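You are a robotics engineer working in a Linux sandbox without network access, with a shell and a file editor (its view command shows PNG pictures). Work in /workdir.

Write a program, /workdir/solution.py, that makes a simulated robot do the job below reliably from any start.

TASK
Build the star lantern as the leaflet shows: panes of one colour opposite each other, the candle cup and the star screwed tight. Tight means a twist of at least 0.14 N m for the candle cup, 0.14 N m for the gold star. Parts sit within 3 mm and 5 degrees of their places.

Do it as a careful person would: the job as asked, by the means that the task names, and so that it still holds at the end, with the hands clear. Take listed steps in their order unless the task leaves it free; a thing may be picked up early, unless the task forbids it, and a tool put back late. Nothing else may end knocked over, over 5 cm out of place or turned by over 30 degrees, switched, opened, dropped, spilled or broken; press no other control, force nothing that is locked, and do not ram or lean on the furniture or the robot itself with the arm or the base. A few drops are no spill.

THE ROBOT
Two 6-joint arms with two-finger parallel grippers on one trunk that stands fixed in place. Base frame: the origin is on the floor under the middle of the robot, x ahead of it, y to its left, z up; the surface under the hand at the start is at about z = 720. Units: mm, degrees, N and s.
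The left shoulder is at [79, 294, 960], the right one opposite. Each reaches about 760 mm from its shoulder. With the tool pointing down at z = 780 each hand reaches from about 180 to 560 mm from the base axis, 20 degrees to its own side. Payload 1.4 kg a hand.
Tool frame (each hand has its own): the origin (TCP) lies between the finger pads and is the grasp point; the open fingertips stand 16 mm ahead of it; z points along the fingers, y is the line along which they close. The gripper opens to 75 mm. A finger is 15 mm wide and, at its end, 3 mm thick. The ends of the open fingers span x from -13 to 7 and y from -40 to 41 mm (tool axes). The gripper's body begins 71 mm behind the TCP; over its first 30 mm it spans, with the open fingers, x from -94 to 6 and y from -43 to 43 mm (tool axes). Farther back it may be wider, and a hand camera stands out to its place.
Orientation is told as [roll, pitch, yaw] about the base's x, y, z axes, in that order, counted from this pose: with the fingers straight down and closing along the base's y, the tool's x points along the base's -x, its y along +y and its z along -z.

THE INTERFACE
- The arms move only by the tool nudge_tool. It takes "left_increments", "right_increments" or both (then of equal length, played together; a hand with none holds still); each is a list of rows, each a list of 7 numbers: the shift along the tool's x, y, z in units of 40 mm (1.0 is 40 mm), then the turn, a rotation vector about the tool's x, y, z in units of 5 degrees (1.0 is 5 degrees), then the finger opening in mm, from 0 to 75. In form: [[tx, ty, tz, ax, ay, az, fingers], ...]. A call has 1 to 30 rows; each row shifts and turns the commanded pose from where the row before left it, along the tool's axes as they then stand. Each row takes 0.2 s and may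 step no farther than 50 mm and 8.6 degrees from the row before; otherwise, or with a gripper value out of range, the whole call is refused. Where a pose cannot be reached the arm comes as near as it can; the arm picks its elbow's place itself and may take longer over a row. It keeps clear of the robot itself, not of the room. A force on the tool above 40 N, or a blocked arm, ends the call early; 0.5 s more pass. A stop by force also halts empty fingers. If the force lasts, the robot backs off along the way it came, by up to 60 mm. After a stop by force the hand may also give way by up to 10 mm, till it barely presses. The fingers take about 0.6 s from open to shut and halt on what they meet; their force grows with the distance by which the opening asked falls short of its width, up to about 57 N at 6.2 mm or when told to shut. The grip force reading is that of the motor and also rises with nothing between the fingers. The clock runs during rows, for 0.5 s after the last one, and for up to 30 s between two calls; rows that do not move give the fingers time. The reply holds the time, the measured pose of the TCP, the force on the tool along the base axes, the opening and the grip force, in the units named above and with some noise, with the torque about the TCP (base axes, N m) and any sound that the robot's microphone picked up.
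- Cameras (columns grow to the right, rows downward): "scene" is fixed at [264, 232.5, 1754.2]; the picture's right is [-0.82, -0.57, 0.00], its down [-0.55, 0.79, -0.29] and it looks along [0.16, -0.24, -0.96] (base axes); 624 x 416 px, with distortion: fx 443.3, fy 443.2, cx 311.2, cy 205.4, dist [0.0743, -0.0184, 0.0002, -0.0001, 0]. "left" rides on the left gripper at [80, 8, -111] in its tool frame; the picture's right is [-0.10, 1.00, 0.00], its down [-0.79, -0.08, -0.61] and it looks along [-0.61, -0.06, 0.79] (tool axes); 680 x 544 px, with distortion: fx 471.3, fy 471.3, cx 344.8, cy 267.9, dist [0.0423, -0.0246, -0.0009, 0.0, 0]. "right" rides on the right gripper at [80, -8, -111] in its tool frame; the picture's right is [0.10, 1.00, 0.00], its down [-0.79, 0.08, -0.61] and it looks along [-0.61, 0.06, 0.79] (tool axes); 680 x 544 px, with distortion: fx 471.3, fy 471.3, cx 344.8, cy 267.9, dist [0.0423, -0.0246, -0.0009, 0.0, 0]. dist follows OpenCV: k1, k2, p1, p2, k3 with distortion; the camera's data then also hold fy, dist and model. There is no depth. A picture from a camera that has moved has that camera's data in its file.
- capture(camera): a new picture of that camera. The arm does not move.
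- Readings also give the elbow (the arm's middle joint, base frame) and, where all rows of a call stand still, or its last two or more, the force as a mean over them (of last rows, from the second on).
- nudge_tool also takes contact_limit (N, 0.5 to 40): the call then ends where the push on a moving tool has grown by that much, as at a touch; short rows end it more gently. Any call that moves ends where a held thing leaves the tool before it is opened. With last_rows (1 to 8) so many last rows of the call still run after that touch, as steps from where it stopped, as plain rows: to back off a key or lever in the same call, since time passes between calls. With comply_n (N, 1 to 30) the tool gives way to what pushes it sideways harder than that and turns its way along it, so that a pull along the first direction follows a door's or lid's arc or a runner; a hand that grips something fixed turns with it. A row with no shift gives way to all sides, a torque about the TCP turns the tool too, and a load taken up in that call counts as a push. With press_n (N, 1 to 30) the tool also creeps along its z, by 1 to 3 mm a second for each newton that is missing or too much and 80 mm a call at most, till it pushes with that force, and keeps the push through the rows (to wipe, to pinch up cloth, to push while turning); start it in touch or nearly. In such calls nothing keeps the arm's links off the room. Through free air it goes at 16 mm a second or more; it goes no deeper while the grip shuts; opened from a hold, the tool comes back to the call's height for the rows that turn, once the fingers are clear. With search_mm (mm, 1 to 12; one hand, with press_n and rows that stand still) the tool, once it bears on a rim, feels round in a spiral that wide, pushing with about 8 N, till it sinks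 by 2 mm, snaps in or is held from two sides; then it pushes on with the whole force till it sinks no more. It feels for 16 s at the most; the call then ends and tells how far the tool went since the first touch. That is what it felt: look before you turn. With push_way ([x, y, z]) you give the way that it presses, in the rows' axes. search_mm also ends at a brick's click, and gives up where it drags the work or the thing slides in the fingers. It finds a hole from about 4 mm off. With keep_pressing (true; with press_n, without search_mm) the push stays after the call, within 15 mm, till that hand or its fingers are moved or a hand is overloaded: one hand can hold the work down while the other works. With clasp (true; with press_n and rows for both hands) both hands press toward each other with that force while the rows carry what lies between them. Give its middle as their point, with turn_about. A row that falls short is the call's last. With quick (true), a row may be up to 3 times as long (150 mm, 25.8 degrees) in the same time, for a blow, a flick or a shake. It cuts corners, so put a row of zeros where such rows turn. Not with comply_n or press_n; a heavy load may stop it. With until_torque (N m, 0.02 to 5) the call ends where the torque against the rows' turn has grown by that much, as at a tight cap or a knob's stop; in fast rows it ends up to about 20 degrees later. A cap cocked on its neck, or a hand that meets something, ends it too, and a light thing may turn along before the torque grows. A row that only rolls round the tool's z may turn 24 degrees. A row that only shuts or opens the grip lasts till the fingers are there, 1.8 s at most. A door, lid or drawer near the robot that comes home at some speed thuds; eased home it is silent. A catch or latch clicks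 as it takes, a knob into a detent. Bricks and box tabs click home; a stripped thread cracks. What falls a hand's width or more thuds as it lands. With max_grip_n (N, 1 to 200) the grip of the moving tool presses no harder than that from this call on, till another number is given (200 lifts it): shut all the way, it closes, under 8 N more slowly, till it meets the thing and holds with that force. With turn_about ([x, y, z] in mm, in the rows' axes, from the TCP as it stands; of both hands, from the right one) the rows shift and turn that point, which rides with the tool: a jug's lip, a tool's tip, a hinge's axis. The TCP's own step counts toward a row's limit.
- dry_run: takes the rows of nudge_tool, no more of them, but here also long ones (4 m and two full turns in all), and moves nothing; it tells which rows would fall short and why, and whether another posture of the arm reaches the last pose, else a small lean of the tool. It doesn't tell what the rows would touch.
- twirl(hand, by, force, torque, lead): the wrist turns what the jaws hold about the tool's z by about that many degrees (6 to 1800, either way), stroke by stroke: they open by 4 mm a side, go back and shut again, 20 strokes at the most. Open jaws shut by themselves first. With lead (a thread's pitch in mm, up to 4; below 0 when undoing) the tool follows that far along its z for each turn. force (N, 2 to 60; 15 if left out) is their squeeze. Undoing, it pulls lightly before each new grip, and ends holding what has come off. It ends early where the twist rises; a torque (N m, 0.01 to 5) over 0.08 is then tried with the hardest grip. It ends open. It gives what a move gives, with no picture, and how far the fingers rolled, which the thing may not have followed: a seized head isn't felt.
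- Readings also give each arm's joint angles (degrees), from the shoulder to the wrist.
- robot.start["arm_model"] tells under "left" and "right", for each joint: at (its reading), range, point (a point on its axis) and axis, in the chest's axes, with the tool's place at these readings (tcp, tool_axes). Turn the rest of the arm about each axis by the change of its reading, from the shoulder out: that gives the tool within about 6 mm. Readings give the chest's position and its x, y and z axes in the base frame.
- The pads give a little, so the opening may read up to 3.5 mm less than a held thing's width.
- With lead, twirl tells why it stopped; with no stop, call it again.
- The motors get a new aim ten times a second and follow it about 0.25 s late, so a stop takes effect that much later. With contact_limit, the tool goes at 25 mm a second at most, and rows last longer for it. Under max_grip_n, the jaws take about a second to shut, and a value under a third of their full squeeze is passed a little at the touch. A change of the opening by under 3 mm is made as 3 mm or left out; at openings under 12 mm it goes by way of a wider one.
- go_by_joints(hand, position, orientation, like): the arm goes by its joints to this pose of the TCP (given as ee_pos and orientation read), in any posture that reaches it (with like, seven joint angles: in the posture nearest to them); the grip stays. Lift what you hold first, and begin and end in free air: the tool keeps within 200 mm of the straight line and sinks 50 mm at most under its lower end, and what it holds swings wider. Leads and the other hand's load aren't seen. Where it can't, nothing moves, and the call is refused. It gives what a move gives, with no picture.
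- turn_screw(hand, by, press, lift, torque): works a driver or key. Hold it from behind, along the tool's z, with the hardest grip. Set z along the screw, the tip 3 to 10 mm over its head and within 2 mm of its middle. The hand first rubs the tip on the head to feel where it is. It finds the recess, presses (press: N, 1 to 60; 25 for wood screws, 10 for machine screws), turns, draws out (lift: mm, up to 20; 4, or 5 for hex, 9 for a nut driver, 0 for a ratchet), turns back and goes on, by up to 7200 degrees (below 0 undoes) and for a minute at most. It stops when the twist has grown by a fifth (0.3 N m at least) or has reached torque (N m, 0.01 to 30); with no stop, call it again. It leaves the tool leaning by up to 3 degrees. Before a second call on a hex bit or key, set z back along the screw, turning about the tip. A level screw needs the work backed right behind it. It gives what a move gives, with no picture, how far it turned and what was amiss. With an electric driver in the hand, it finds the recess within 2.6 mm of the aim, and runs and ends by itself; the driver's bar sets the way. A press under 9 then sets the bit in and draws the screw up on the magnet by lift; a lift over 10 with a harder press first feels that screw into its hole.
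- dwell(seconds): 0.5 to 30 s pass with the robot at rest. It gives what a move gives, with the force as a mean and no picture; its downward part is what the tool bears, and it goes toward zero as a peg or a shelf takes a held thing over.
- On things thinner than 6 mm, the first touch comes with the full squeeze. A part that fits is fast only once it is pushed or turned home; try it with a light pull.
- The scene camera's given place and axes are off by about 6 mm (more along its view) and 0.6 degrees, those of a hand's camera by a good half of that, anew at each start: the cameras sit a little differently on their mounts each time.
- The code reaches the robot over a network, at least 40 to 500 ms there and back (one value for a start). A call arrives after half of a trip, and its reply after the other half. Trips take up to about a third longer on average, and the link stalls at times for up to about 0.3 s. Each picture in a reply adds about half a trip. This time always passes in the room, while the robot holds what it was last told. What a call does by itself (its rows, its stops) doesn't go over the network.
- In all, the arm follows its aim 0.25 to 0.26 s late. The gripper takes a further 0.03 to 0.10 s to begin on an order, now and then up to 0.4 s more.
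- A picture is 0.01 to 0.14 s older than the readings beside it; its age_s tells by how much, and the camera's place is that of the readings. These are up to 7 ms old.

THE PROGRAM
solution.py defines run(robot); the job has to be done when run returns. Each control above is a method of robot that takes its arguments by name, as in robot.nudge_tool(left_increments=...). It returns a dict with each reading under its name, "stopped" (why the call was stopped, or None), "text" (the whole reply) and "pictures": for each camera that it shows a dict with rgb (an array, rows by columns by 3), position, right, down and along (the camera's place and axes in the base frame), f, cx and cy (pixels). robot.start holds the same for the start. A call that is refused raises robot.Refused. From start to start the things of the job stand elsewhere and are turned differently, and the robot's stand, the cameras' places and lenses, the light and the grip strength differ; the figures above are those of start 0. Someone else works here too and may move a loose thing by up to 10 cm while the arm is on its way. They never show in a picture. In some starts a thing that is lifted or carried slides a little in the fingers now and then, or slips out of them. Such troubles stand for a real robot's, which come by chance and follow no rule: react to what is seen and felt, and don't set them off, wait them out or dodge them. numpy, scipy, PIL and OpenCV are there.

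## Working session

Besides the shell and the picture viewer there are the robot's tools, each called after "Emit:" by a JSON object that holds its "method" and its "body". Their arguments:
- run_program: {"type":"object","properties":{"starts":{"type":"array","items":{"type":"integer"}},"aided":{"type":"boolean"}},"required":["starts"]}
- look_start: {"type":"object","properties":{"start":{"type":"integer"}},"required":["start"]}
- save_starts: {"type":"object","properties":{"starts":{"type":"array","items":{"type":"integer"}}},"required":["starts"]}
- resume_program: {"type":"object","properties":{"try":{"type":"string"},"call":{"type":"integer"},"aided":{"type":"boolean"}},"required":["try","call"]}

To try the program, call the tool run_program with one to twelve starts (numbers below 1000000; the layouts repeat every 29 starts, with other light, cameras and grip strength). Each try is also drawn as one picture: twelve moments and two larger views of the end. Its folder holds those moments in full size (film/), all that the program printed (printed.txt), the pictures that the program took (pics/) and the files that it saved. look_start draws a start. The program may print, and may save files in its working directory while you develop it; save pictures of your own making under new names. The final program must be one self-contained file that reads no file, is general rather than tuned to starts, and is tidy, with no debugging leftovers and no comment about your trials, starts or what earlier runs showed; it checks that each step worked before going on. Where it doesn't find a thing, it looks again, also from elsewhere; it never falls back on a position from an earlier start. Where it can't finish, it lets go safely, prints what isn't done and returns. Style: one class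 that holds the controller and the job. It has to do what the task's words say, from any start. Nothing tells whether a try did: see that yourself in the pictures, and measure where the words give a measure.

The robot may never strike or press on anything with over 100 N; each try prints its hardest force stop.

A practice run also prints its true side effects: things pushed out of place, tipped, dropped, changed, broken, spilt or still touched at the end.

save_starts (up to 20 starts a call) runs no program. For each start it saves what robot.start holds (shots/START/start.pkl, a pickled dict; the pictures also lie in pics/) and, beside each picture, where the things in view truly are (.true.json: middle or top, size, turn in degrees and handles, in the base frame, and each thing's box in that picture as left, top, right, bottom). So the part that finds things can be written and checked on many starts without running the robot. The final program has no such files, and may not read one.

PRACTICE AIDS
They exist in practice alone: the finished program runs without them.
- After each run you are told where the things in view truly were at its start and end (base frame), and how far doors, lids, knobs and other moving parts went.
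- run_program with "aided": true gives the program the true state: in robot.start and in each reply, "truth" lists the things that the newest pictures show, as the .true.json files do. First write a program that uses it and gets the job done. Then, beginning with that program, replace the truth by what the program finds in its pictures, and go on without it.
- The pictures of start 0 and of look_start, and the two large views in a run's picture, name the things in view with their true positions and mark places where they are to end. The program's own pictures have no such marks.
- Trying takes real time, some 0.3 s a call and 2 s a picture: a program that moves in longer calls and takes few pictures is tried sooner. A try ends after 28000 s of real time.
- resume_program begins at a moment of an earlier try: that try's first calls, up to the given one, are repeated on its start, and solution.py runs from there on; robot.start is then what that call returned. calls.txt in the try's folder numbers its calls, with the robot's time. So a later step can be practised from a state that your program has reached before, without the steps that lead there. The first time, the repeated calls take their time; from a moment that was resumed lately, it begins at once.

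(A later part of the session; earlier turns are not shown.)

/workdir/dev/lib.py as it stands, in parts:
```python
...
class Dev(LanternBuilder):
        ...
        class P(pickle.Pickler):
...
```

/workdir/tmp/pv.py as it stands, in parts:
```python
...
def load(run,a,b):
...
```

Emit:
{"method": "run_program", "body": {"starts": [200,201,202,203,204,205,206,207,208,209,210,211]}}

```text
start 200: the program ran to its end; ended at 2930 s after 1298 calls; force stops 0; side effects: none; picture: runs/048_start200/film.png
truly, at the start (base frame, mm): short candle middle [434.0, -196.0, 765.0], turned -1.0 degrees; grooved post middle [480.0, 60.0, 807.0], turned -90.0 degrees; grooved post middle [480.0, 120.0, 807.0], turned -90.0 degrees; grooved post middle [480.0, 180.0, 807.0], turned -90.0 degrees; grooved post middle [480.0, 240.0, 807.0], turned -90.0 degrees; red pane middle [490.0, -367.0, 793.0], turned 0.0 degrees; green pane middle [490.0, -419.0, 793.0], turned 0.0 degrees; red pane middle [490.0, -471.0, 793.0], turned 0.0 degrees; green pane middle [490.0, -523.0, 793.0], turned 0.0 degrees; top frame middle [679.0, 143.0, 738.0], turned -108.0 degrees; tin roof middle [691.0, -469.0, 768.0], turned -115.0 degrees; candle cup middle [493.0, -7.0, 744.0], turned 78.0 degrees; gold star middle [380.0, -278.0, 729.0], turned -172.0 degrees
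truly, at the end (base frame, mm): grooved post middle [559.0, -189.0, 811.0], turned 179.0 degrees; grooved post middle [661.0, -91.0, 811.0], turned 89.0 degrees; grooved post middle [561.0, -89.0, 811.0], turned 179.0 degrees; green pane middle [612.0, -90.0, 811.0], turned -2.0 degrees; red pane middle [560.0, -139.0, 811.0], turned 89.0 degrees; top frame middle [610.0, -140.0, 884.0], turned -92.0 degrees; tin roof middle [610.0, -140.0, 922.0], turned -93.0 degrees; gold star middle [610.0, -140.0, 981.0], turned 86.0 degrees
Setback: the roof has slipped out of the hand
The lantern is built.

start 201: the program ran to its end; ended at 2878 s after 1248 calls; force stops 0; side effects: none; picture: runs/048_start201/film.png
truly, at the start (base frame, mm): short candle middle [397.0, -124.0, 765.0], turned -22.0 degrees; grooved post middle [480.0, 160.0, 807.0], turned -90.0 degrees; grooved post middle [480.0, 220.0, 807.0], turned -90.0 degrees; grooved post middle [480.0, 280.0, 807.0], turned -90.0 degrees; grooved post middle [480.0, 340.0, 807.0], turned -90.0 degrees; red pane middle [490.0, -267.0, 793.0], turned 0.0 degrees; green pane middle [490.0, -319.0, 793.0], turned 0.0 degrees; red pane middle [490.0, -371.0, 793.0], turned 0.0 degrees; green pane middle [490.0, -423.0, 793.0], turned 0.0 degrees; top frame middle [667.0, 275.0, 738.0], turned -56.0 degrees; tin roof middle [641.0, -362.0, 768.0], turned -103.0 degrees; candle cup middle [576.0, 80.0, 744.0], turned -113.0 degrees; gold star middle [447.0, -128.0, 737.0], turned -72.0 degrees
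truly, at the end (base frame, mm): short candle middle [610.0, -40.0, 797.0], turned -8.0 degrees; grooved post middle [654.0, -96.0, 812.0], turned -90.0 degrees; grooved post middle [661.0, 9.0, 811.0], turned -1.0 degrees; grooved post middle [561.0, 11.0, 811.0], turned 89.0 degrees; grooved post middle [560.0, -89.0, 811.0], turned 178.0 degrees; red pane middle [686.0, -64.0, 794.0], turned 147.0 degrees; green pane middle [490.0, -320.0, 793.0], turned 0.0 degrees; red pane middle [490.0, -372.0, 793.0], turned 0.0 degrees; green pane middle [490.0, -424.0, 793.0], turned 0.0 degrees; top frame middle [667.0, 275.0, 738.0], turned -56.0 degrees; tin roof middle [641.0, -362.0, 768.0], turned -103.0 degrees; candle cup middle [610.0, -40.0, 762.0], turned -140.0 degrees; gold star middle [435.0, 20.0, 737.0], turned -32.0 degrees
Setback: the cup is not where it was
Setback: the pane is not on its seat
Setback: the pane is not on its seat
Setback: the pane is not to be found
Setback: the pane is not on its seat
Setback: the pane is not to be found
Setback: the pane is not on its seat
Setback: the pane is not to be found
Setback: the pane is not on its seat
Setback: the pane is not to be found
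Setback: the pane is not on its seat
Setback: the pane is not to be found
Setback: the pane is not on its seat
Setback: the pane is not to be found
Setback: the pane is not on its seat
Setback: the pane is not to be found
Setback: the pane is not on its seat
Setback: the pane is not to be found
Setback: the pane is not on its seat
Setback: the pane is not to be found
Not done: the far red pane, the near red pane, the left green pane, the right green pane, the top frame, the roof, the gold star, screwing the star tight, the last look.

start 202: the program ran to its end; ended at 2625 s after 1322 calls; force stops 0; side effects: none; picture: runs/048_start202/film.png
truly, at the start (base frame, mm): short candle middle [469.0, -255.0, 765.0], turned -163.0 degrees; grooved post middle [480.0, 60.0, 807.0], turned -90.0 degrees; grooved post middle [480.0, 120.0, 807.0], turned -90.0 degrees; grooved post middle [480.0, 180.0, 807.0], turned -90.0 degrees; grooved post middle [480.0, 240.0, 807.0], turned -90.0 degrees; red pane middle [490.0, -367.0, 793.0], turned 0.0 degrees; green pane middle [490.0, -419.0, 793.0], turned 0.0 degrees; red pane middle [490.0, -471.0, 793.0], turned 0.0 degrees; green pane middle [490.0, -523.0, 793.0], turned 0.0 degrees; top frame middle [658.0, 157.0, 738.0], turned 129.0 degrees; tin roof middle [629.0, -447.0, 768.0], turned -174.0 degrees; candle cup middle [470.0, -22.0, 744.0], turned -75.0 degrees; gold star middle [530.0, -280.0, 756.0], turned -90.0 degrees
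truly, at the end (base frame, mm): grooved post middle [559.0, -189.0, 811.0], turned 178.0 degrees; grooved post middle [661.0, -91.0, 811.0], turned 89.0 degrees; grooved post middle [561.0, -89.0, 811.0], turned 179.0 degrees; green pane middle [611.0, -90.0, 811.0], turned -1.0 degrees; red pane middle [560.0, -139.0, 811.0], turned 88.0 degrees; top frame middle [610.0, -140.0, 884.0], turned -2.0 degrees; tin roof middle [610.0, -140.0, 922.0], turned 177.0 degrees; gold star middle [610.0, -140.0, 981.0], turned -4.0 degrees
The lantern is built.

start 203: the program ran to its end; ended at 3128 s after 1252 calls; force stops 0; side effects: none; picture: runs/048_start203/film.png
truly, at the start (base frame, mm): short candle middle [415.0, -103.0, 765.0], turned -8.0 degrees; grooved post middle [430.0, 210.0, 807.0], turned -90.0 degrees; grooved post middle [430.0, 270.0, 807.0], turned -90.0 degrees; grooved post middle [430.0, 330.0, 807.0], turned -90.0 degrees; grooved post middle [430.0, 390.0, 807.0], turned -90.0 degrees; red pane middle [440.0, -217.0, 793.0], turned 0.0 degrees; green pane middle [440.0, -269.0, 793.0], turned 0.0 degrees; red pane middle [440.0, -321.0, 793.0], turned 0.0 degrees; green pane middle [440.0, -373.0, 793.0], turned 0.0 degrees; top frame middle [588.0, 276.0, 738.0], turned -38.0 degrees; tin roof middle [600.0, -240.0, 768.0], turned -90.0 degrees; candle cup middle [415.0, -41.0, 744.0], turned -148.0 degrees; gold star middle [357.0, -75.0, 737.0], turned 36.0 degrees; lantern board middle [515.0, 10.0, 734.0], turned -90.0 degrees; lantern base middle [560.0, 10.0, 742.0], turned -90.0 degrees
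truly, at the end (base frame, mm): grooved post middle [511.0, 61.0, 811.0], turned 88.0 degrees; grooved post middle [611.0, 59.0, 811.0], turned -2.0 degrees; grooved post middle [509.0, -39.0, 811.0], turned 178.0 degrees; red pane middle [510.0, 11.0, 811.0], turned 88.0 degrees; green pane middle [561.0, 60.0, 811.0], turned -2.0 degrees; top frame middle [560.0, 10.0, 884.0], turned -92.0 degrees; tin roof middle [560.0, 10.0, 922.0], turned -93.0 degrees; gold star middle [560.0, 10.0, 981.0], turned 88.0 degrees
The lantern is built.

start 204: the program ran to its end; ended at 2706 s after 1345 calls; force stops 0; side effects: none; picture: runs/048_start204/film.png
truly, at the start (base frame, mm): short candle middle [411.0, -105.0, 765.0], turned 36.0 degrees; grooved post middle [480.0, 160.0, 807.0], turned -90.0 degrees; grooved post middle [480.0, 220.0, 807.0], turned -90.0 degrees; grooved post middle [480.0, 280.0, 807.0], turned -90.0 degrees; grooved post middle [480.0, 340.0, 807.0], turned -90.0 degrees; red pane middle [490.0, -267.0, 793.0], turned 0.0 degrees; green pane middle [490.0, -319.0, 793.0], turned 0.0 degrees; red pane middle [490.0, -371.0, 793.0], turned 0.0 degrees; green pane middle [490.0, -423.0, 793.0], turned 0.0 degrees; top frame middle [637.0, 226.0, 738.0], turned 114.0 degrees; tin roof middle [664.0, -382.0, 768.0], turned 120.0 degrees; candle cup middle [532.0, 101.0, 744.0], turned -60.0 degrees; gold star middle [395.0, -184.0, 735.0], turned -26.0 degrees
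truly, at the end (base frame, mm): grooved post middle [561.0, 11.0, 811.0], turned 89.0 degrees; grooved post middle [559.0, -89.0, 811.0], turned -91.0 degrees; grooved post middle [661.0, 9.0, 811.0], turned 89.0 degrees; red pane middle [560.0, -39.0, 811.0], turned 88.0 degrees; green pane middle [612.0, 10.0, 811.0], turned -2.0 degrees; top frame middle [610.0, -41.0, 884.0], turned 179.0 degrees; tin roof middle [610.0, -41.0, 922.0], turned 87.0 degrees; gold star middle [610.0, -41.0, 981.0], turned 119.0 degrees
Setback: the post is not on its seat
Setback: the post is not on its seat
The lantern is built.

start 205: the program ran to its end; ended at 2673 s after 1273 calls; force stops 0; side effects: none; picture: runs/048_start205/film.png
truly, at the start (base frame, mm): short candle middle [460.0, -70.0, 765.0], turned -121.0 degrees; grooved post middle [430.0, 210.0, 807.0], turned -90.0 degrees; grooved post middle [430.0, 270.0, 807.0], turned -90.0 degrees; grooved post middle [430.0, 330.0, 807.0], turned -90.0 degrees; grooved post middle [430.0, 390.0, 807.0], turned -90.0 degrees; red pane middle [440.0, -217.0, 793.0], turned 0.0 degrees; green pane middle [440.0, -269.0, 793.0], turned 0.0 degrees; red pane middle [440.0, -321.0, 793.0], turned 0.0 degrees; green pane middle [440.0, -373.0, 793.0], turned 0.0 degrees; top frame middle [593.0, 271.0, 738.0], turned -42.0 degrees; tin roof middle [599.0, -330.0, 768.0], turned 54.0 degrees; candle cup middle [463.0, 58.0, 744.0], turned -95.0 degrees; gold star middle [371.0, -73.0, 737.0], turned -114.0 degrees; lantern board middle [515.0, 10.0, 734.0], turned -90.0 degrees; lantern base middle [560.0, 10.0, 742.0], turned -90.0 degrees; yellow t-shirt middle [685.0, -532.0, 758.0],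 its own corners (two of the hem, then the upper outer ends) [[687.0, -605.0, 721.0], [677.0, -544.0, 721.0], [771.0, -477.0, 721.0], [605.0, -586.0, 721.0]], the middle of its top edge [687.0, -452.0, 732.0], 18% lying open
truly, at the end (base frame, mm): grooved post middle [511.0, 61.0, 811.0], turned 89.0 degrees; grooved post middle [611.0, 59.0, 811.0], turned -1.0 degrees; grooved post middle [509.0, -40.0, 811.0], turned 179.0 degrees; red pane middle [510.0, 10.0, 811.0], turned 89.0 degrees; green pane middle [561.0, 60.0, 811.0], turned -2.0 degrees; top frame middle [560.0, 9.0, 884.0], turned -91.0 degrees; tin roof middle [560.0, 9.0, 923.0], turned 88.0 degrees; gold star middle [560.0, 9.0, 981.0], turned 88.0 degrees
The lantern is built.

start 206: the program ran to its end; ended at 2676 s after 1271 calls; force stops 0; side effects: none; picture: runs/048_start206/film.png
truly, at the start (base frame, mm): short candle middle [463.0, -28.0, 765.0], turned -177.0 degrees; grooved post middle [430.0, 260.0, 807.0], turned -90.0 degrees; grooved post middle [430.0, 320.0, 807.0], turned -90.0 degrees; grooved post middle [430.0, 380.0, 807.0], turned -90.0 degrees; grooved post middle [430.0, 440.0, 807.0], turned -90.0 degrees; red pane middle [440.0, -167.0, 793.0], turned 0.0 degrees; green pane middle [440.0, -219.0, 793.0], turned 0.0 degrees; red pane middle [440.0, -271.0, 793.0], turned 0.0 degrees; green pane middle [440.0, -323.0, 793.0], turned 0.0 degrees; top frame middle [632.0, 377.0, 738.0], turned 36.0 degrees; tin roof middle [599.0, -232.0, 768.0], turned 73.0 degrees; candle cup middle [521.0, 159.0, 744.0], turned 13.0 degrees; gold star middle [453.0, -82.0, 737.0], turned 46.0 degrees; lantern board middle [515.0, 60.0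, 734.0], turned -90.0 degrees; lantern base middle [560.0, 60.0, 742.0], turned -90.0 degrees; yellow t-shirt middle [685.0, -482.0, 758.0], its own corners (two of the hem, then the upper outer ends) [[687.0, -555.0, 721.0], [677.0, -494.0, 721.0], [771.0, -427.0, 721.0], [605.0, -536.0, 721.0]], the middle of its top edge [687.0, -402.0, 732.0], 18% lying open
truly, at the end (base frame, mm): grooved post middle [511.0, 110.0, 811.0], turned 88.0 degrees; grooved post middle [611.0, 109.0, 811.0], turned -2.0 degrees; grooved post middle [509.0, 10.0, 811.0], turned 179.0 degrees; green pane middle [560.0, 109.0, 811.0], turned -1.0 degrees; red pane middle [510.0, 60.0, 811.0], turned 89.0 degrees; top frame middle [560.0, 59.0, 884.0], turned -1.0 degrees; tin roof middle [560.0, 59.0, 923.0], turned 88.0 degrees; gold star middle [560.0, 59.0, 981.0], turned -180.0 degrees
The lantern is built.

start 207: the program ran to its end; ended at 2146 s after 1054 calls; force stops 0; side effects: none; picture: runs/048_start207/film.png
truly, at the start (base frame, mm): short candle middle [469.0, -160.0, 765.0], turned -24.0 degrees; grooved post middle [480.0, 110.0, 807.0], turned -90.0 degrees; grooved post middle [480.0, 170.0, 807.0], turned -90.0 degrees; grooved post middle [480.0, 230.0, 807.0], turned -90.0 degrees; grooved post middle [480.0, 290.0, 807.0], turned -90.0 degrees; red pane middle [490.0, -317.0, 793.0], turned 0.0 degrees; green pane middle [490.0, -369.0, 793.0], turned 0.0 degrees; red pane middle [490.0, -421.0, 793.0], turned 0.0 degrees; green pane middle [490.0, -473.0, 793.0], turned 0.0 degrees; top frame middle [660.0, 198.0, 738.0], turned 90.0 degrees; tin roof middle [656.0, -440.0, 768.0], turned -158.0 degrees; candle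 cup middle [570.0, 49.0, 744.0], turned -30.0 degrees; gold star middle [397.0, -146.0, 733.0], turned 112.0 degrees; lantern board middle [565.0, -90.0, 734.0], turned -90.0 degrees; lantern base middle [610.0, -90.0, 742.0], turned -90.0 degrees
truly, at the end (base frame, mm): short candle middle [609.0, -90.0, 797.0], turned -23.0 degrees; grooved post middle [559.0, -140.0, 811.0], turned 175.0 degrees; grooved post middle [664.0, -147.0, 812.0], turned -90.0 degrees; grooved post middle [660.0, -35.0, 812.0], turned 91.0 degrees; grooved post middle [560.0, -40.0, 811.0], turned -178.0 degrees; red pane middle [490.0, -318.0, 793.0], turned 0.0 degrees; green pane middle [490.0, -370.0, 793.0], turned 0.0 degrees; red pane middle [671.0, -89.0, 816.0], turned 84.0 degrees; green pane middle [490.0, -474.0, 793.0], turned 0.0 degrees; top frame middle [660.0, 198.0, 738.0], turned 90.0 degrees; tin roof middle [656.0, -440.0, 768.0], turned -158.0 degrees; candle cup middle [610.0, -90.0, 762.0], turned -16.0 degrees; gold star middle [397.0, -145.0, 733.0], turned 110.0 degrees
Setback: the pane is not on its seat
Setback: the pane is not on its seat
Setback: the pane is not to be found
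Setback: the pane is not on its seat
Setback: the pane is not to be found
Setback: the pane is not on its seat
Setback: the pane is not to be found
Setback: the pane is not on its seat
Setback: the pane is not to be found
Setback: the pane is not on its seat
Setback: no grip reaches the pane
Setback: no grip reaches the pane
Setback: no grip reaches the pane
Setback: no grip reaches the pane
Setback: no grip reaches the pane
Not done: the far red pane, the near red pane, the left green pane, the right green pane, the top frame, the roof, the gold star, screwing the star tight, the last look.

start 208: the program ran to its end; ended at 3572 s after 1613 calls; force stops 0; side effects: none; picture: runs/048_start208/film.png
truly, at the start (base frame, mm): short candle middle [493.0, -106.0, 765.0], turned -177.0 degrees; grooved post middle [480.0, 160.0, 807.0], turned -90.0 degrees; grooved post middle [480.0, 220.0, 807.0], turned -90.0 degrees; grooved post middle [480.0, 280.0, 807.0], turned -90.0 degrees; grooved post middle [480.0, 340.0, 807.0], turned -90.0 degrees; red pane middle [490.0, -267.0, 793.0], turned 0.0 degrees; green pane middle [490.0, -319.0, 793.0], turned 0.0 degrees; red pane middle [490.0, -371.0, 793.0], turned 0.0 degrees; green pane middle [490.0, -423.0, 793.0], turned 0.0 degrees; top frame middle [673.0, 262.0, 738.0], turned -95.0 degrees; tin roof middle [654.0, -351.0, 768.0], turned -38.0 degrees; candle cup middle [506.0, 69.0, 744.0], turned -118.0 degrees; gold star middle [371.0, -168.0, 732.0], turned -89.0 degrees; lantern board middle [565.0, -40.0, 734.0], turned -90.0 degrees; lantern base middle [610.0, -40.0, 742.0], turned -90.0 degrees
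truly, at the end (base frame, mm): grooved post middle [661.0, 9.0, 811.0], turned -2.0 degrees; grooved post middle [561.0, 11.0, 811.0], turned 89.0 degrees; grooved post middle [560.0, -90.0, 811.0], turned 178.0 degrees; red pane middle [560.0, -39.0, 811.0], turned 89.0 degrees; green pane middle [612.0, 10.0, 811.0], turned -1.0 degrees; top frame middle [610.0, -40.0, 884.0], turned -91.0 degrees; tin roof middle [610.0, -40.0, 923.0], turned -92.0 degrees; gold star middle [610.0, -40.0, 981.0], turned 28.0 degrees
Setback: the pane has missed its grooves
Setback: the pane has missed its grooves
Setback: the pane has missed its grooves
Setback: the pane has missed its grooves
The lantern is built.

start 209: the program ran to its end; ended at 2851 s after 1362 calls; force stops 0; side effects: none; picture: runs/048_start209/film.png
truly, at the start (base frame, mm): short candle middle [408.0, -186.0, 765.0], turned -50.0 degrees; grooved post middle [480.0, 110.0, 807.0], turned -90.0 degrees; grooved post middle [480.0, 170.0, 807.0], turned -90.0 degrees; grooved post middle [480.0, 230.0, 807.0], turned -90.0 degrees; grooved post middle [480.0, 290.0, 807.0], turned -90.0 degrees; red pane middle [490.0, -317.0, 793.0], turned 0.0 degrees; green pane middle [490.0, -369.0, 793.0], turned 0.0 degrees; red pane middle [490.0, -421.0, 793.0], turned 0.0 degrees; green pane middle [490.0, -473.0, 793.0], turned 0.0 degrees; top frame middle [669.0, 184.0, 738.0], turned -31.0 degrees; tin roof middle [684.0, -429.0, 768.0], turned 67.0 degrees; candle cup middle [562.0, 26.0, 744.0], turned -1.0 degrees; gold star middle [488.0, -190.0, 737.0], turned -169.0 degrees
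truly, at the end (base frame, mm): grooved post middle [661.0, -41.0, 811.0], turned 88.0 degrees; grooved post middle [559.0, -139.0, 811.0], turned 178.0 degrees; grooved post middle [561.0, -39.0, 811.0], turned 89.0 degrees; green pane middle [611.0, -40.0, 811.0], turned -2.0 degrees; red pane middle [560.0, -89.0, 811.0], turned 88.0 degrees; top frame middle [610.0, -90.0, 884.0], turned -2.0 degrees; tin roof middle [610.0, -90.0, 922.0], turned 87.0 degrees; gold star middle [610.0, -90.0, 981.0], turned 148.0 degrees
Setback: the frame is not on its seat
Setback: the frame is not on its seat
The lantern is built.

start 210: the program ran to its end; ended at 3017 s after 1522 calls; force stops 0; side effects: none; picture: runs/048_start210/film.png
truly, at the start (base frame, mm): short candle middle [490.0, -172.0, 765.0], turned -18.0 degrees; grooved post middle [480.0, 160.0, 807.0], turned -90.0 degrees; grooved post middle [480.0, 220.0, 807.0], turned -90.0 degrees; grooved post middle [480.0, 280.0, 807.0], turned -90.0 degrees; grooved post middle [480.0, 340.0, 807.0], turned -90.0 degrees; red pane middle [490.0, -267.0, 793.0], turned 0.0 degrees; green pane middle [490.0, -319.0, 793.0], turned 0.0 degrees; red pane middle [490.0, -371.0, 793.0], turned 0.0 degrees; green pane middle [490.0, -423.0, 793.0], turned 0.0 degrees; top frame middle [635.0, 190.0, 738.0], turned -90.0 degrees; tin roof middle [650.0, -290.0, 768.0], turned -90.0 degrees; candle cup middle [501.0, -101.0, 744.0], turned 135.0 degrees; gold star middle [379.0, -237.0, 729.0], turned 164.0 degrees
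truly, at the end (base frame, mm): grooved post middle [561.0, 11.0, 811.0], turned 179.0 degrees; grooved post middle [661.0, 9.0, 811.0], turned -1.0 degrees; grooved post middle [559.0, -89.0, 811.0], turned 178.0 degrees; red pane middle [560.0, -39.0, 811.0], turned 88.0 degrees; green pane middle [612.0, 10.0, 811.0], turned -2.0 degrees; top frame middle [610.0, -40.0, 884.0], turned -92.0 degrees; tin roof middle [610.0, -40.0, 922.0], turned -93.0 degrees; gold star middle [610.0, -40.0, 981.0], turned 178.0 degrees
Setback: the post has slipped out of the hand
Setback: the post is not where it was
The lantern is built.

start 211: the program ran to its end; ended at 1856 s after 791 calls; force stops 0; side effects: none; picture: runs/048_start211/film.png
truly, at the start (base frame, mm): short candle middle [405.0, -103.0, 765.0], turned -151.0 degrees; grooved post middle [480.0, 160.0, 807.0], turned -90.0 degrees; grooved post middle [480.0, 220.0, 807.0], turned -90.0 degrees; grooved post middle [480.0, 280.0, 807.0], turned -90.0 degrees; grooved post middle [480.0, 340.0, 807.0], turned -90.0 degrees; red pane middle [490.0, -267.0, 793.0], turned 0.0 degrees; green pane middle [490.0, -319.0, 793.0], turned 0.0 degrees; red pane middle [490.0, -371.0, 793.0], turned 0.0 degrees; green pane middle [490.0, -423.0, 793.0], turned 0.0 degrees; top frame middle [635.0, 190.0, 738.0], turned -90.0 degrees; tin roof middle [658.0, -341.0, 768.0], turned -119.0 degrees; candle cup middle [497.0, -3.0, 744.0], turned 37.0 degrees; gold star middle [390.0, -168.0, 733.0], turned 157.0 degrees; lantern board middle [565.0, -40.0, 734.0], turned -90.0 degrees; lantern base middle [610.0, -40.0, 742.0], turned -90.0 degrees
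truly, at the end (base frame, mm): short candle middle [610.0, -40.0, 797.0], turned -151.0 degrees; grooved post middle [659.0, -98.0, 812.0], turned -91.0 degrees; grooved post middle [661.0, 16.0, 812.0], turned -1.0 degrees; grooved post middle [560.0, 10.0, 811.0], turned 90.0 degrees; grooved post middle [559.0, -90.0, 811.0], turned 179.0 degrees; red pane middle [661.0, -44.0, 815.0], turned 91.0 degrees; green pane middle [490.0, -320.0, 793.0], turned 0.0 degrees; red pane middle [490.0, -372.0, 793.0], turned 0.0 degrees; green pane middle [490.0, -424.0, 793.0], turned 0.0 degrees; top frame middle [635.0, 190.0, 738.0], turned -90.0 degrees; tin roof middle [658.0, -341.0, 768.0], turned -119.0 degrees; candle cup middle [610.0, -40.0, 762.0], turned 67.0 degrees; gold star middle [390.0, -168.0, 733.0], turned 158.0 degrees
Setback: the pane is not on its seat
Setback: the pane is not on its seat
Setback: the pane is not to be found
Setback: the pane is not on its seat
Setback: no grip reaches the pane
Setback: no grip reaches the pane
Setback: no grip reaches the pane
Setback: no grip reaches the pane
Setback: no grip reaches the pane
Setback: no grip reaches the pane
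Setback: no grip reaches the pane
Setback: no grip reaches the pane
Not done: the far red pane, the near red pane, the left green pane, the right green pane, the top frame, the roof, the gold star, screwing the star tight, the last look.
```

```bash
cp /workdir/solution.py /workdir/tmp/final_C.py
```

```text
(no output)
```

```bash
cd /workdir; cat src/a_parts.py; for s in 201 207 211; do ls runs/048_start$s/pics/*.png | wc -l; done; ls runs/048_start211 runs/048_start211/film; head -5 runs/048_start211/calls.txt
```

```text
def board_shape():
    """The board with its racks, holders and corner brackets. Its origin lies under the middle of the base."""
    racks = [block(-148, -112, 176, 404, 0, 13.7), block(-175, -65, -400.3, -209.3, 0, 19.9)]
    edges = loop(rectangle(-214.8, 124.8, -419.8, 419.8, 0))
    edges += [edge for rack in racks for edge in cage(rack[:4], rack[4:])]
    edges += [edge for radius in (12.5, 18.1) for edge in loop(circle(radius, 7) + (-159.8, -139.8, 0))]
    solids = racks + [drum(18, 0, 7) + (-160, -140, 0), pillar(2.5, 0, 6, -80, -140), block(-215, 125, -420, 420, -9, 0)]
    for signs in SQUARE:
        corners = np.array([(66, 36), (75.7, 36), (75.7, 75.7), (36, 75.7), (36, 66)]) * signs
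        top = np.c_[corners, np.full(5, 7.7)]
        edges += loop(top)[:4] + loop(top * (1, 1, 0))[:4]
        solids += [block(top[2, 0], end[0], top[2, 1], end[1], 0, 8) for end in top[::4]]
    return shape(edges, solids)


def plate_edges(hole):
    holes = [edge for corner in 50 * SQUARE for z in (0.3, 17.7) for edge in loop(square(hole, z, *corner))]
    return cage(square(64.9, 0.3), square(64.9, 17.7)) + holes


def post_shape():
    """A post with tenons at both ends and grooves in its -x and +y faces."""
    edges = cage(square(9.9, 14), square(9.9, 142)) + cage(square(5, 1), square(5, 155))
    for side in (-2.05, 2.05):
        edges += [((-9.9, side, 14), (-9.9, side, 142)), ((side, 9.9, 14), (side, 9.9, 142))]
    return shape(edges, [pillar(9.9, 14, 142), pillar(5, 0.5, 155.5)], colour='post', middle=78)


def star_shape():
    angles, radii = np.arange(10) * np.pi / 5, np.tile([22, 9.5], 5)
    rim, hubs = np.c_[radii * np.sin(angles), 0 * angles, 33 + radii * np.cos(angles)], [(0, 5, 33), (0, -5, 33)]
    edges = loop(rim) + loop(circle(12.9, 1.2)) + loop(circle(12.9, 14.8))
    edges += [(corner, hub) for corner in rim[::2] for hub in hubs]
    points = [np.r_[rim[[n - 1, n, n + 1]], hubs] for n in range(0, 10, 2)]
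    return shape(edges, [drum(13, 0.5, 15.5)] + points, [(12.9, 1.2, 14.8)], colour='brass', middle=22)


def pane_shape(seated=False):
    """A pane. Once it is seated, only its top shows well."""
    corners = block(-44, 44, -1.45, 1.45, 0, 127)
    return shape(loop(corners[4:]) if seated else cage(corners[:4], corners[4:]), [corners], colour='glass', middle=63.5)


SHAPES = {
    'board': board_shape(),
    'base': shape(plate_edges(5.5) + loop(circle(3, 27, 8)), [pillar(64.9, 0, 17.7), drum(3, 17, 27)], [(3, 18, 27)],
                  colour='wood', middle=9),
    'cup': shape(loop(circle(16, 0.2)) + loop(circle(16, 29.8)) + loop(circle(13, 29.8)), [drum(16, 0, 29.8)],
                 [(16, 0, 30)], colour='brass', middle=15),
    'candle': shape(loop(circle(11, 0)) + loop(circle(11, 68.5)), [drum(11, 0, 68.5), drum(7, 68, 72), drum(1, 72, 80)],
                    [(11, 0, 68.5)], colour='wax', middle=36),
    'post': post_shape(),
    'pane': pane_shape(),
    'seated pane': pane_shape(True),
    'frame': shape(plate_edges(5.8) + cage(square(35.2, 0.3), square(35.2, 17.7)),
                   [placed(spun(90 * n), block(35.2, 64.9, -64.9, 64.9, 0.3, 17.7)) for n in range(4)],
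                   colour='wood', middle=9),
    'roof': shape(cage(square(72.4, 12), square(14.9, 47)) + cage(square(14.9, 47), square(14.9, 69))[4:]
                  + loop(circle(3, 77.5, 8)),
                  [np.r_[square(72.4, 10), square(72.4, 12), square(14.9, 47)], pillar(14.9, 47, 69),
                   pillar(34, 0, 10), drum(3, 69, 77.5)], [(3, 69, 77.5)], colour='tin', middle=30),
    'star': star_shape(),
}

# Room to keep out of, in the board's frame: the table, the leaflet behind the board and what lies beside it.
SURROUNDINGS = shape(solids=[block(-900, 600, -1200, 1200, -200, -9), block(-20, 500, -800, -445, -9, 135),
                             np.r_[rectangle(138, 600, -330, 330, -9), rectangle(215, 600, -330, 330, 300)]])

# The racks: where a part stands in each socket, how deep that is, and the turns in which it fits.
RACKS = {'post': Record(sockets=[pose((-130, 200 + 60 * n, 0)) for n in range(4)], depth=14, turns=4),
         'pane': Record(sockets=[pose((-120, -225 - 52 * n, 0)) for n in range(4)], depth=20, turns=1)}


def handling(kind, width, spots, yaws, tilts, turns, best_tilt, backs=(0,), lift=30, gap=5, hover=22, falls=(), shallow=0.03,
             **more):
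    """The grips on a part (tool poses in its frame), how handy each is, and the turns that leave the part alike."""
    planes = solids_of([Record(shape=PALM, pose=np.eye(4), blur=3)] + [
        Record(shape=form, pose=pose(sign * (width / 2 + 1.5) * Y)) for sign, form in FINGERS.items()])[0]
    grips, merits = [], []
    for spot, yaw, tilt, back in itertools.product(spots, yaws, tilts, backs):
        grip = held_at(spot, yaw, tilt) @ pose(-back * Z)
        points = placed(inverse(grip), SHAPES[kind].cloud)
        if (planes[..., :3] @ points.T - planes[..., 3:]).max(1).min() > 0:
            grips.append(grip)
            merits.append(-abs(tilt - best_tilt) / 150 - 0.3 * spots.index(spot) / (len(spots) + 3) - shallow * back)
    return Record(width=width, grips=np.array(grips), merits=np.array(merits), turns=np.array(turns), lift=lift, gap=gap,
                  hover=hover, falls=list(falls), **more)


def all_round(count):
    return [spun(360 * n / count) for n in range(count)]


def heights(*values):
    return [(0, 0, value) for value in values]


# The lift clears a part's rack, the entry is how far above its seat a part first meets the lantern, and the
# slack (shifts and turns in its own axes) is how far it may be off there. The part is brought to the hover and
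# lined up at the gap, both counted from there. The stances are the ways in which it comes to rest: its tip,
# its roll and the height of its middle. The falls are further stances, after a drop or on the board's edge.
HANDLING = {
    'cup': handling('cup', 32, heights(21, 25), [0], range(-40, 131, 5), all_round(24), 35, weight=0.4, entry=9,
                    slack=(0.5, 0.5, 2.5, 1.2, 1.2, 30), stances=[(0, 0, 15)], falls=[(90, 0, 16)]),
    'candle': handling('candle', 22, heights(52, 58), [0], range(-40, 91, 10), all_round(24), 35, (0, 6), weight=0.25,
                       entry=16, slack=(0.8, 0.8, 2.5, 2, 2, 30), stances=[(0, 0, 36)], falls=[(90, 0, 11)]),
    'post': handling('post', 20, heights(112, 128, 95), range(0, 360, 90), range(-90, 91, 10),
                     [np.eye(4), pose(156 * Z) @ spun(180, unit(Y - X))], 35, (0, 8), weight=0.3, lift=34, entry=14,
                     slack=(0.65, 0.65, 2.5, 1.2, 1.2, 1.5), stances=[(90, 0, 10), (90, 180, 10)]),
    'pane': handling('pane', 3, [(x, 0, z) for z in (110, 102, 118) for x in (0, 15, -15)], [0], range(-90, 96, 5), all_round(2),
                     60, weight=0.4, lift=40, entry=128, gap=19, hover=28, slack=(0.8, 0.45, 2.5, 1.2, 0.8, 0.4), stances=[]),
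    'frame': handling('frame', 30, [(x, y, z) for z in (17, 20) for x in (0, 10, -10) for y in (50, -50)], [0],
                      range(-40, 61, 10), all_round(4), 30, weight=1.0, entry=14, gap=6,
                      slack=(0.65, 0.65, 2.5, 0.8, 0.8, 0.5), stances=[(0, 0, 9)]),
    'roof': handling('roof', 30, heights(62, 66), [0], range(-50, 101, 5), all_round(4), 35, weight=1.5, entry=10, gap=6,
                     slack=(0.6, 0.6, 2.5, 1, 1, 0.8), stances=[(0, 0, 30)]),
    'star': handling('star', 26, heights(12, 17, 6), (0, 60, 75, 90, 105, 120), range(-140, 151, 10), all_round(2), 80, (0, 5, 9),
                     shallow=0.09, weight=0.3, entry=9, slack=(0.5, 0.5, 2.5, 1.2, 1.2, 30), stances=[(0, 0, 22), (105, 11, 9.8)],
                     falls=[(105, -11, 9.8), (90, 10, 8), (90, -10, 8), (110, 25, 12), (110, -25, 12)]),
}

# Where each part belongs in the base's frame. Posts and panes are given by the turn about the base's middle.
SEATS = {'cup': pose(18 * Z), 'candle': pose(32 * Z), 'post': pose((50, -50, 4)), 'pane': pose((0, 50, 18)),
         'frame': pose(146 * Z), 'roof': pose(154 * Z), 'star': pose(223 * Z)}

# The parts that are screwed on: the heights and tilts of the grips that may turn them, and the push that steadies them.
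TURNING_SQUEEZE, TIGHT = 28, 0.22
THREADED = {'cup': Record(grips=[(23, 35), (23, 45), (24, 53), (23, 20)], push=2), 'star': Record(grips=[(12.5, 80), (13, 88)], push=4)}
311
248
178
runs/048_start211:
calls.txt
film
film.png
pics
printed.txt
solution.py

runs/048_start211/film:
00_0s.png
01_48s.png
02_103s.png
03_176s.png
04_273s.png
05_437s.png
06_719s.png
07_898s.png
08_1115s.png
09_1379s.png
10_1574s.png
11_1856s.png
1 1.5 s go_by_joints
2 2.6 s go_by_joints
3 2.9 s capture
4 5.9 s go_by_joints
5 9.2 s nudge_tool
```

View /workdir/runs/048_start211/film.png

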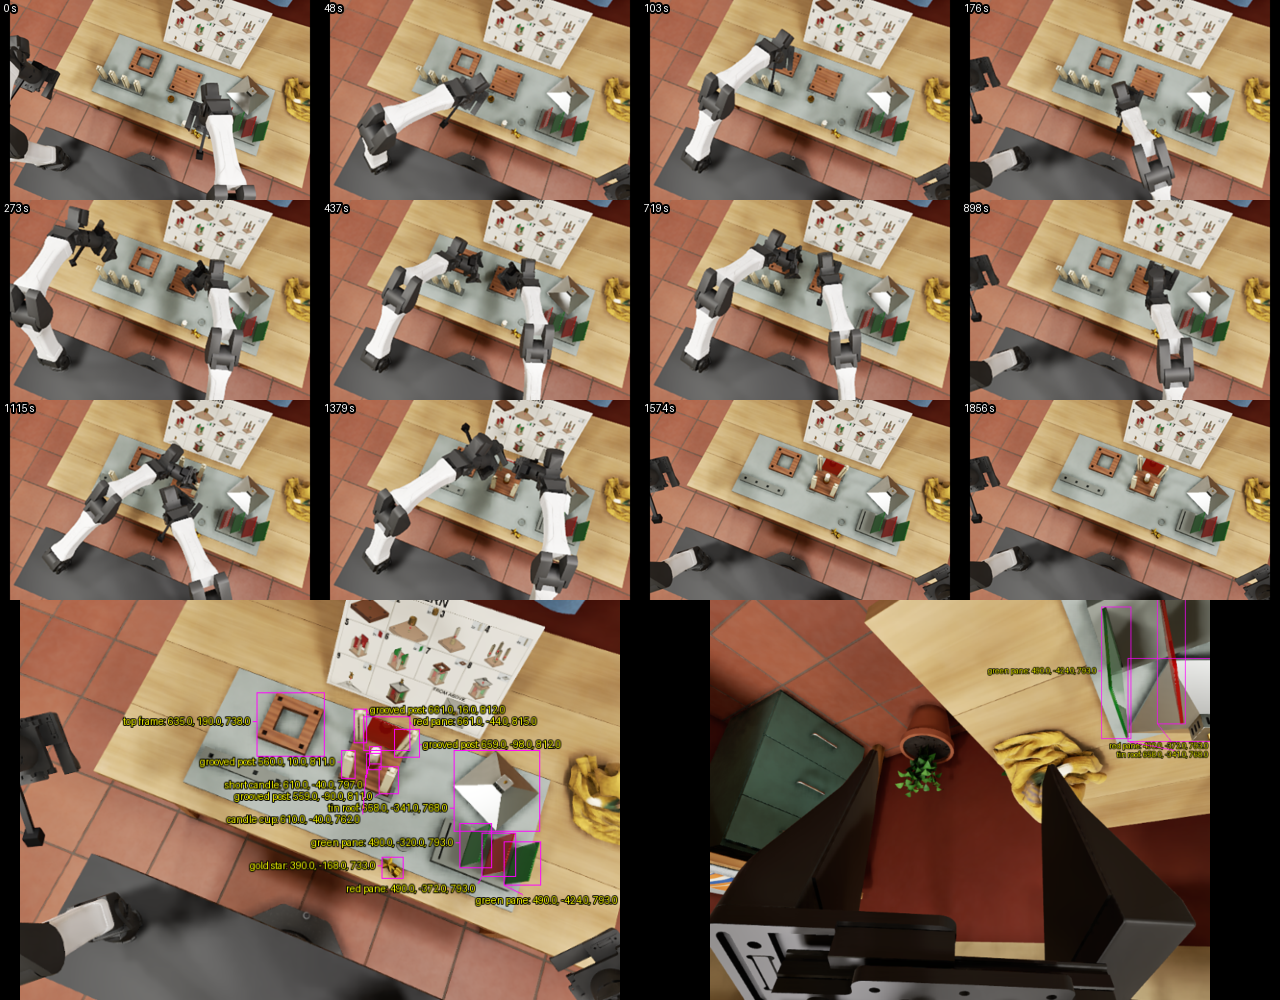

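```bash
cd /workdir; cat > tmp/b1.py <<'E'
import glob,os,re,cv2,numpy as np,json
def pics_of(run): return [f for f in sorted(glob.glob(run+'/pics/*.png'),key=lambda f:int(os.path.basename(f).split('_')[0])) if not os.path.basename(f).startswith('000_')]
rows=[]
for s in range(200,212):
    run=f'runs/048_start{s}';c=[l.split() for l in open(run+'/calls.txt')];k=''.join(x[3][0] for x in c);P=pics_of(run)
    ms=[m.start() for m in re.finditer('(?=cnnnnnnnnccc)',k) if 1000<float(c[m.start()][1])]
    out=[]
    for i in ms:
        d=np.diff([float(x[1]) for x in c[i:i+10]]).round(1)
        if 1.2<d[6]<1.8: out.append((i+1,c[i][1],k[:i+1].count('c')-1,d.tolist()))
    print(s,out[:3])
    if s in (201,207,211):
        j=out[0][2];B={201:(660,-40),207:(660,-90),211:(660,-40)}[s];row=[]
        for f in [P[j-1],P[j],P[j+1],P[j+3],P[j+4]]:
            d=json.load(open(f[:-3]+'json'));p=np.array([*B,850])-d['position'];u=d['cx']+d['f']*(p@d['right'])/(p@d['along']);v=d['cy']+d['f']*(p@d['down'])/(p@d['along'])
            im=cv2.imread(f);up=np.array([-d['right'][2],-d['down'][2]]);ang=np.degrees(np.arctan2(up[0],up[1]));sc=1.3*(p@d['along'])/d['f']
            M=cv2.getRotationMatrix2D((u,v),-ang,sc);M[:,2]+=(160-u,190-v);t=cv2.warpAffine(im,M,(320,380));cv2.putText(t,f'{s} '+os.path.basename(f),(3,14),0,0.45,(0,255,255));row.append(t)
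        rows.append(np.hstack(row))
cv2.imwrite('tmp/m.png',np.vstack(rows))
E
python tmp/b1.py
```

```text
200 [(619, '1423.3', 131, [2.9, 2.3, 2.2, 2.1, 2.0, 2.1, 1.4, 2.2, 0.4]), (674, '1553.2', 143, [2.8, 2.0, 1.8, 2.2, 1.9, 1.8, 1.5, 2.2, 0.4])]
201 [(701, '1494.7', 138, [2.6, 2.0, 2.0, 1.7, 2.1, 1.7, 1.4, 2.1, 0.2])]
202 []
203 [(589, '1518.8', 118, [3.2, 2.2, 2.0, 2.1, 2.2, 1.9, 1.6, 2.6, 0.5])]
204 [(751, '1521.5', 170, [2.5, 1.9, 1.8, 1.9, 2.0, 1.6, 1.3, 2.0, 0.1])]
205 [(685, '1405.8', 147, [2.4, 1.8, 1.8, 1.9, 1.9, 1.6, 1.3, 2.1, 0.2])]
206 [(688, '1425.6', 136, [2.5, 1.9, 1.7, 1.9, 1.9, 1.9, 1.4, 1.9, 0.2])]
207 []Traceback (most recent call last):
  File "/workdir/tmp/b1.py", line 13, in <module>
    j=out[0][2];B={201:(660,-40),207:(660,-90),211:(660,-40)}[s];row=[]
      ~~~^^^
IndexError: list index out of range
```

View /workdir/tmp/m.png

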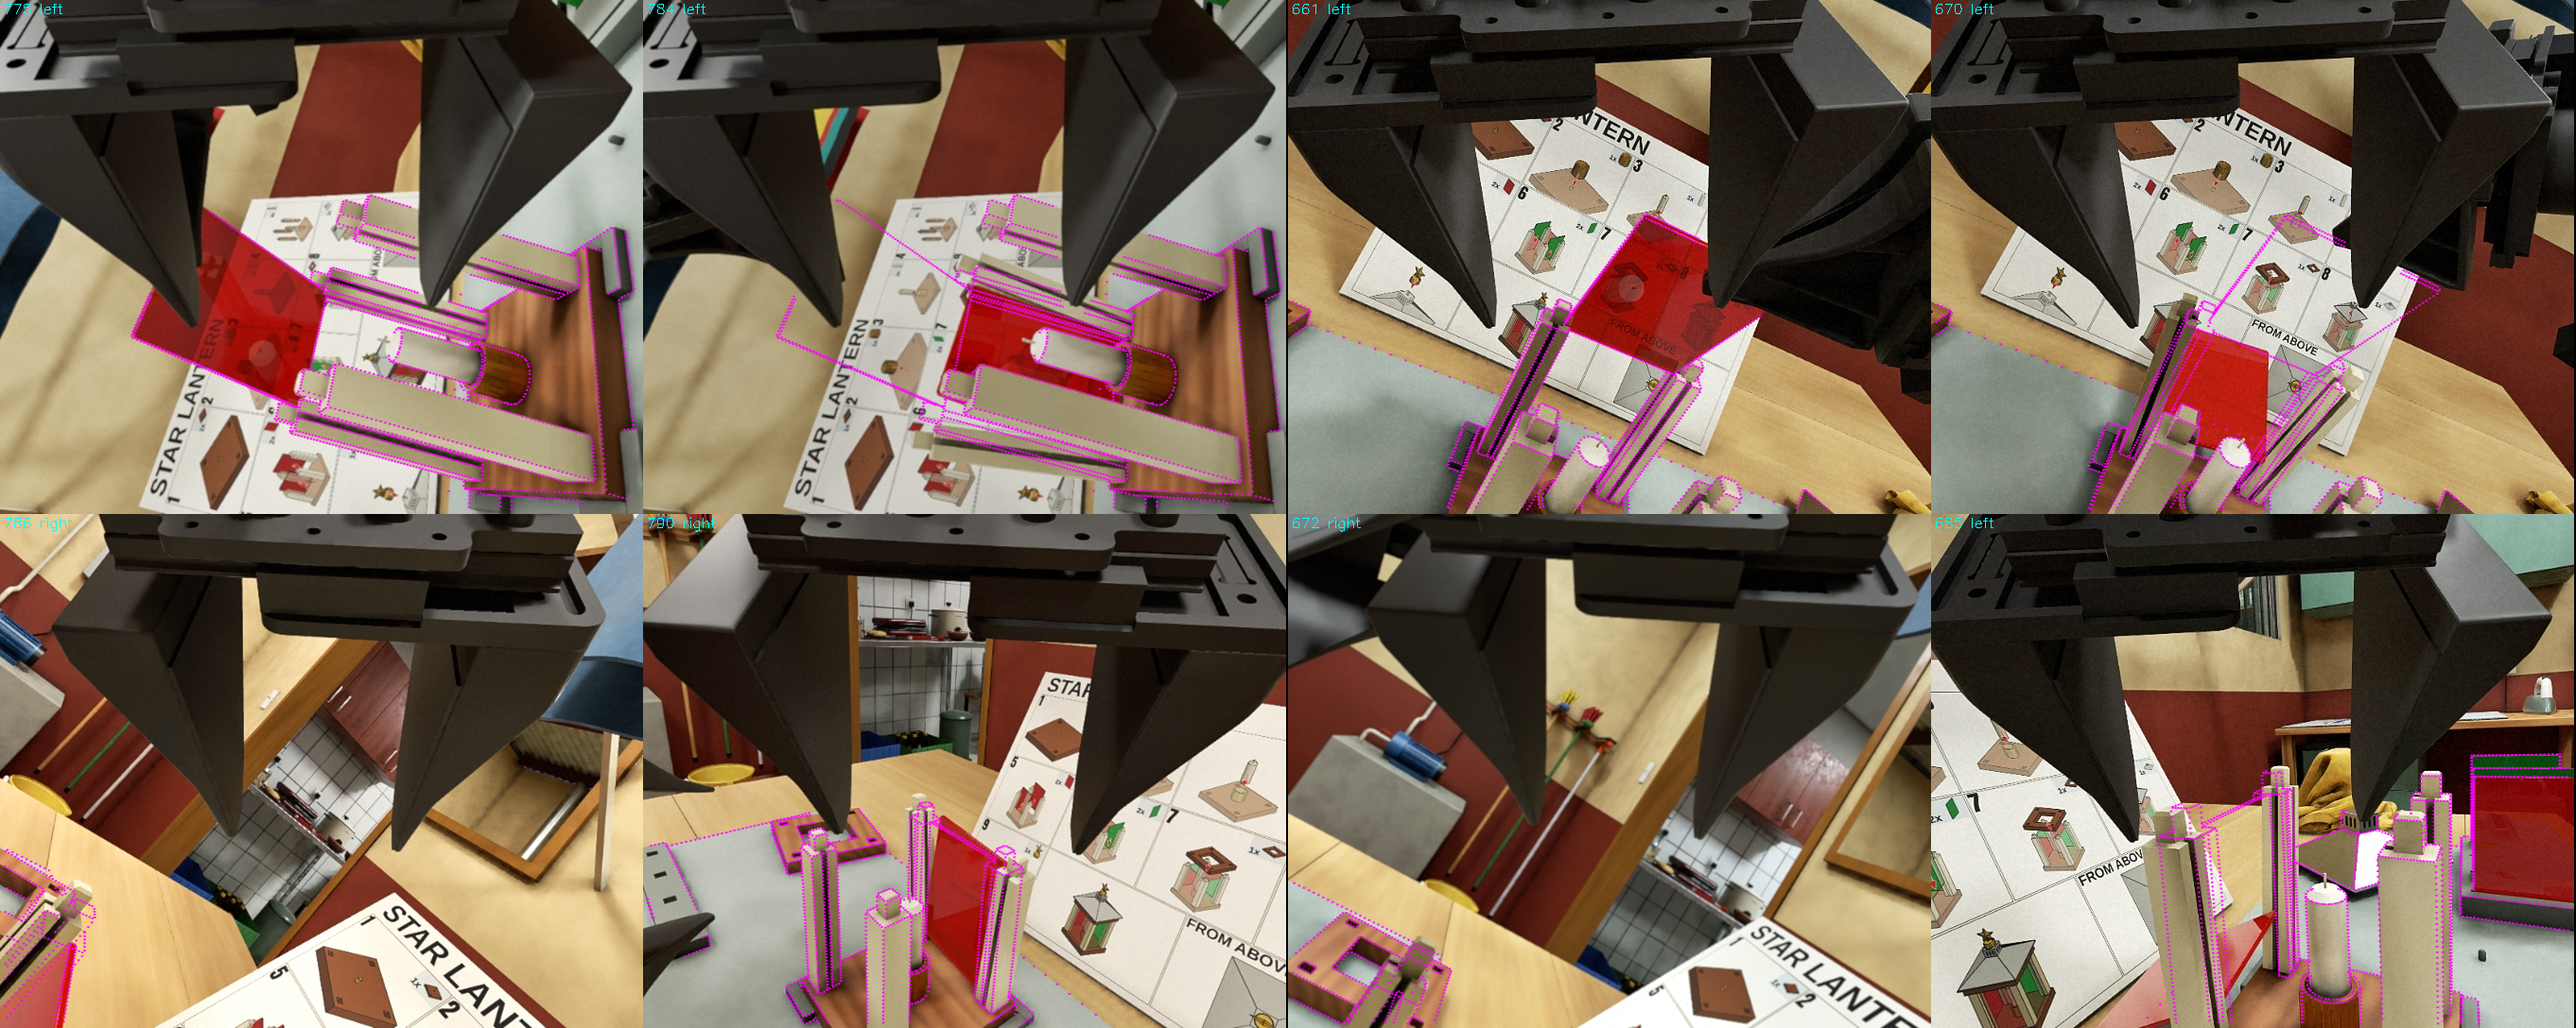

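```bash
cd /workdir; sed -i "s/(?=cnnnnnnnnccc)/(?=cn{8,9}ccc)/; s/if 1.2<d\[6\]<1.8: out/if 1: out/; s/print(s,out\[:3\])/print(s,out[:2])/" tmp/b1.py; python - <<'E'
for s in (202,207,211):
    c=[l.split() for l in open(f'/workdir/runs/048_start{s}/calls.txt')];k=''.join(x[3][0] for x in c);print(s,k[560:800])
E
python tmp/b1.py
```

```text
202 nncnngnnnncgnncgnnccgnccccnnnnnnnnnccgnngnnngnncnngnnngncgnncgnnnncgnncgnnnnnnncgnnnnnnnncncncgnncnnnnnnnncccgnngnngnncnngnngnncgnncgnnnnncgnncncncgnncnnnnnnnncccgnngngnncnngnnngncgnncgnnnnnnncgnncgnncncncngnnngnngnnngncnnnnnccgnngnngncnngn
207 nnccccgnnccgnnnnnnnccnnnnnnnnccgngnngnncnngnnnnnncgnnccngnnnnnnncngnncnngnnnncgnncgnnccgnnccccgnnnnnccnnnnnnnnnccgnngnnngnncnngnngnncgnncgnnnnnnnncgnncgnnnnnnncncgnnnnncncncgnncgnnnnncncgnncnnnnnnnncccgnncgncgncgncgngnnccgnncgncgncgncgncgnc
211 nnnnnccgngnnngnnncnngnnngncgnncgnnnnnnnnncgnncgnnnnnnnnncncgnnnnnnnncgnncncgnncnnnnnnnncccgnncgnncgncgncgngnnccgncgncgncgncgncgncgngnnccgncgncgncgncgncgncgncgncgngnccgncgncgncgncgncgncgngnngncgngncgngncgngncgnngnncgnngnncgnngnncgnn
200 [(619, '1423.3', 131, [2.9, 2.3, 2.2, 2.1, 2.0, 2.1, 1.4, 2.2, 0.4]), (674, '1553.2', 143, [2.8, 2.0, 1.8, 2.2, 1.9, 1.8, 1.5, 2.2, 0.4])]
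201 [(701, '1494.7', 138, [2.6, 2.0, 2.0, 1.7, 2.1, 1.7, 1.4, 2.1, 0.2])]
202 [(658, '1338.0', 131, [2.7, 2.0, 2.0, 2.3, 2.0, 1.8, 1.2, 2.0, 0.1]), (711, '1452.3', 142, [2.5, 1.8, 1.9, 1.8, 1.8, 1.4, 1.2, 2.0, 0.1])]
203 [(589, '1518.8', 118, [3.2, 2.2, 2.0, 2.1, 2.2, 1.9, 1.6, 2.6, 0.5])]
204 [(751, '1521.5', 170, [2.5, 1.9, 1.8, 1.9, 2.0, 1.6, 1.3, 2.0, 0.1]), (826, '1663.5', 183, [2.3, 1.7, 1.7, 1.7, 1.6, 1.6, 1.2, 2.1, 0.1])]
205 [(685, '1405.8', 147, [2.4, 1.8, 1.8, 1.9, 1.9, 1.6, 1.3, 2.1, 0.2])]
206 [(688, '1425.6', 136, [2.5, 1.9, 1.7, 1.9, 1.9, 1.9, 1.4, 1.9, 0.2])]
207 [(750, '1413.3', 153, [2.0, 1.9, 1.7, 1.8, 1.8, 1.5, 1.2, 2.0, 0.0])]
208 [(632, '1441.9', 134, [2.7, 2.1, 2.0, 2.1, 2.0, 1.9, 1.4, 2.2, 0.3])]
209 [(669, '1423.9', 137, [2.4, 2.0, 1.9, 1.9, 1.8, 1.9, 1.3, 2.1, 0.2]), (733, '1558.0', 149, [2.6, 1.7, 1.7, 1.7, 1.7, 1.7, 1.3, 2.1, 0.1])]
210 [(838, '1691.7', 170, [2.4, 1.9, 1.8, 1.9, 1.9, 1.6, 1.3, 2.0, 0.1])]
211 [(639, '1435.9', 134, [2.9, 2.4, 2.2, 2.0, 2.1, 2.3, 1.4, 2.3, 0.4])]
```

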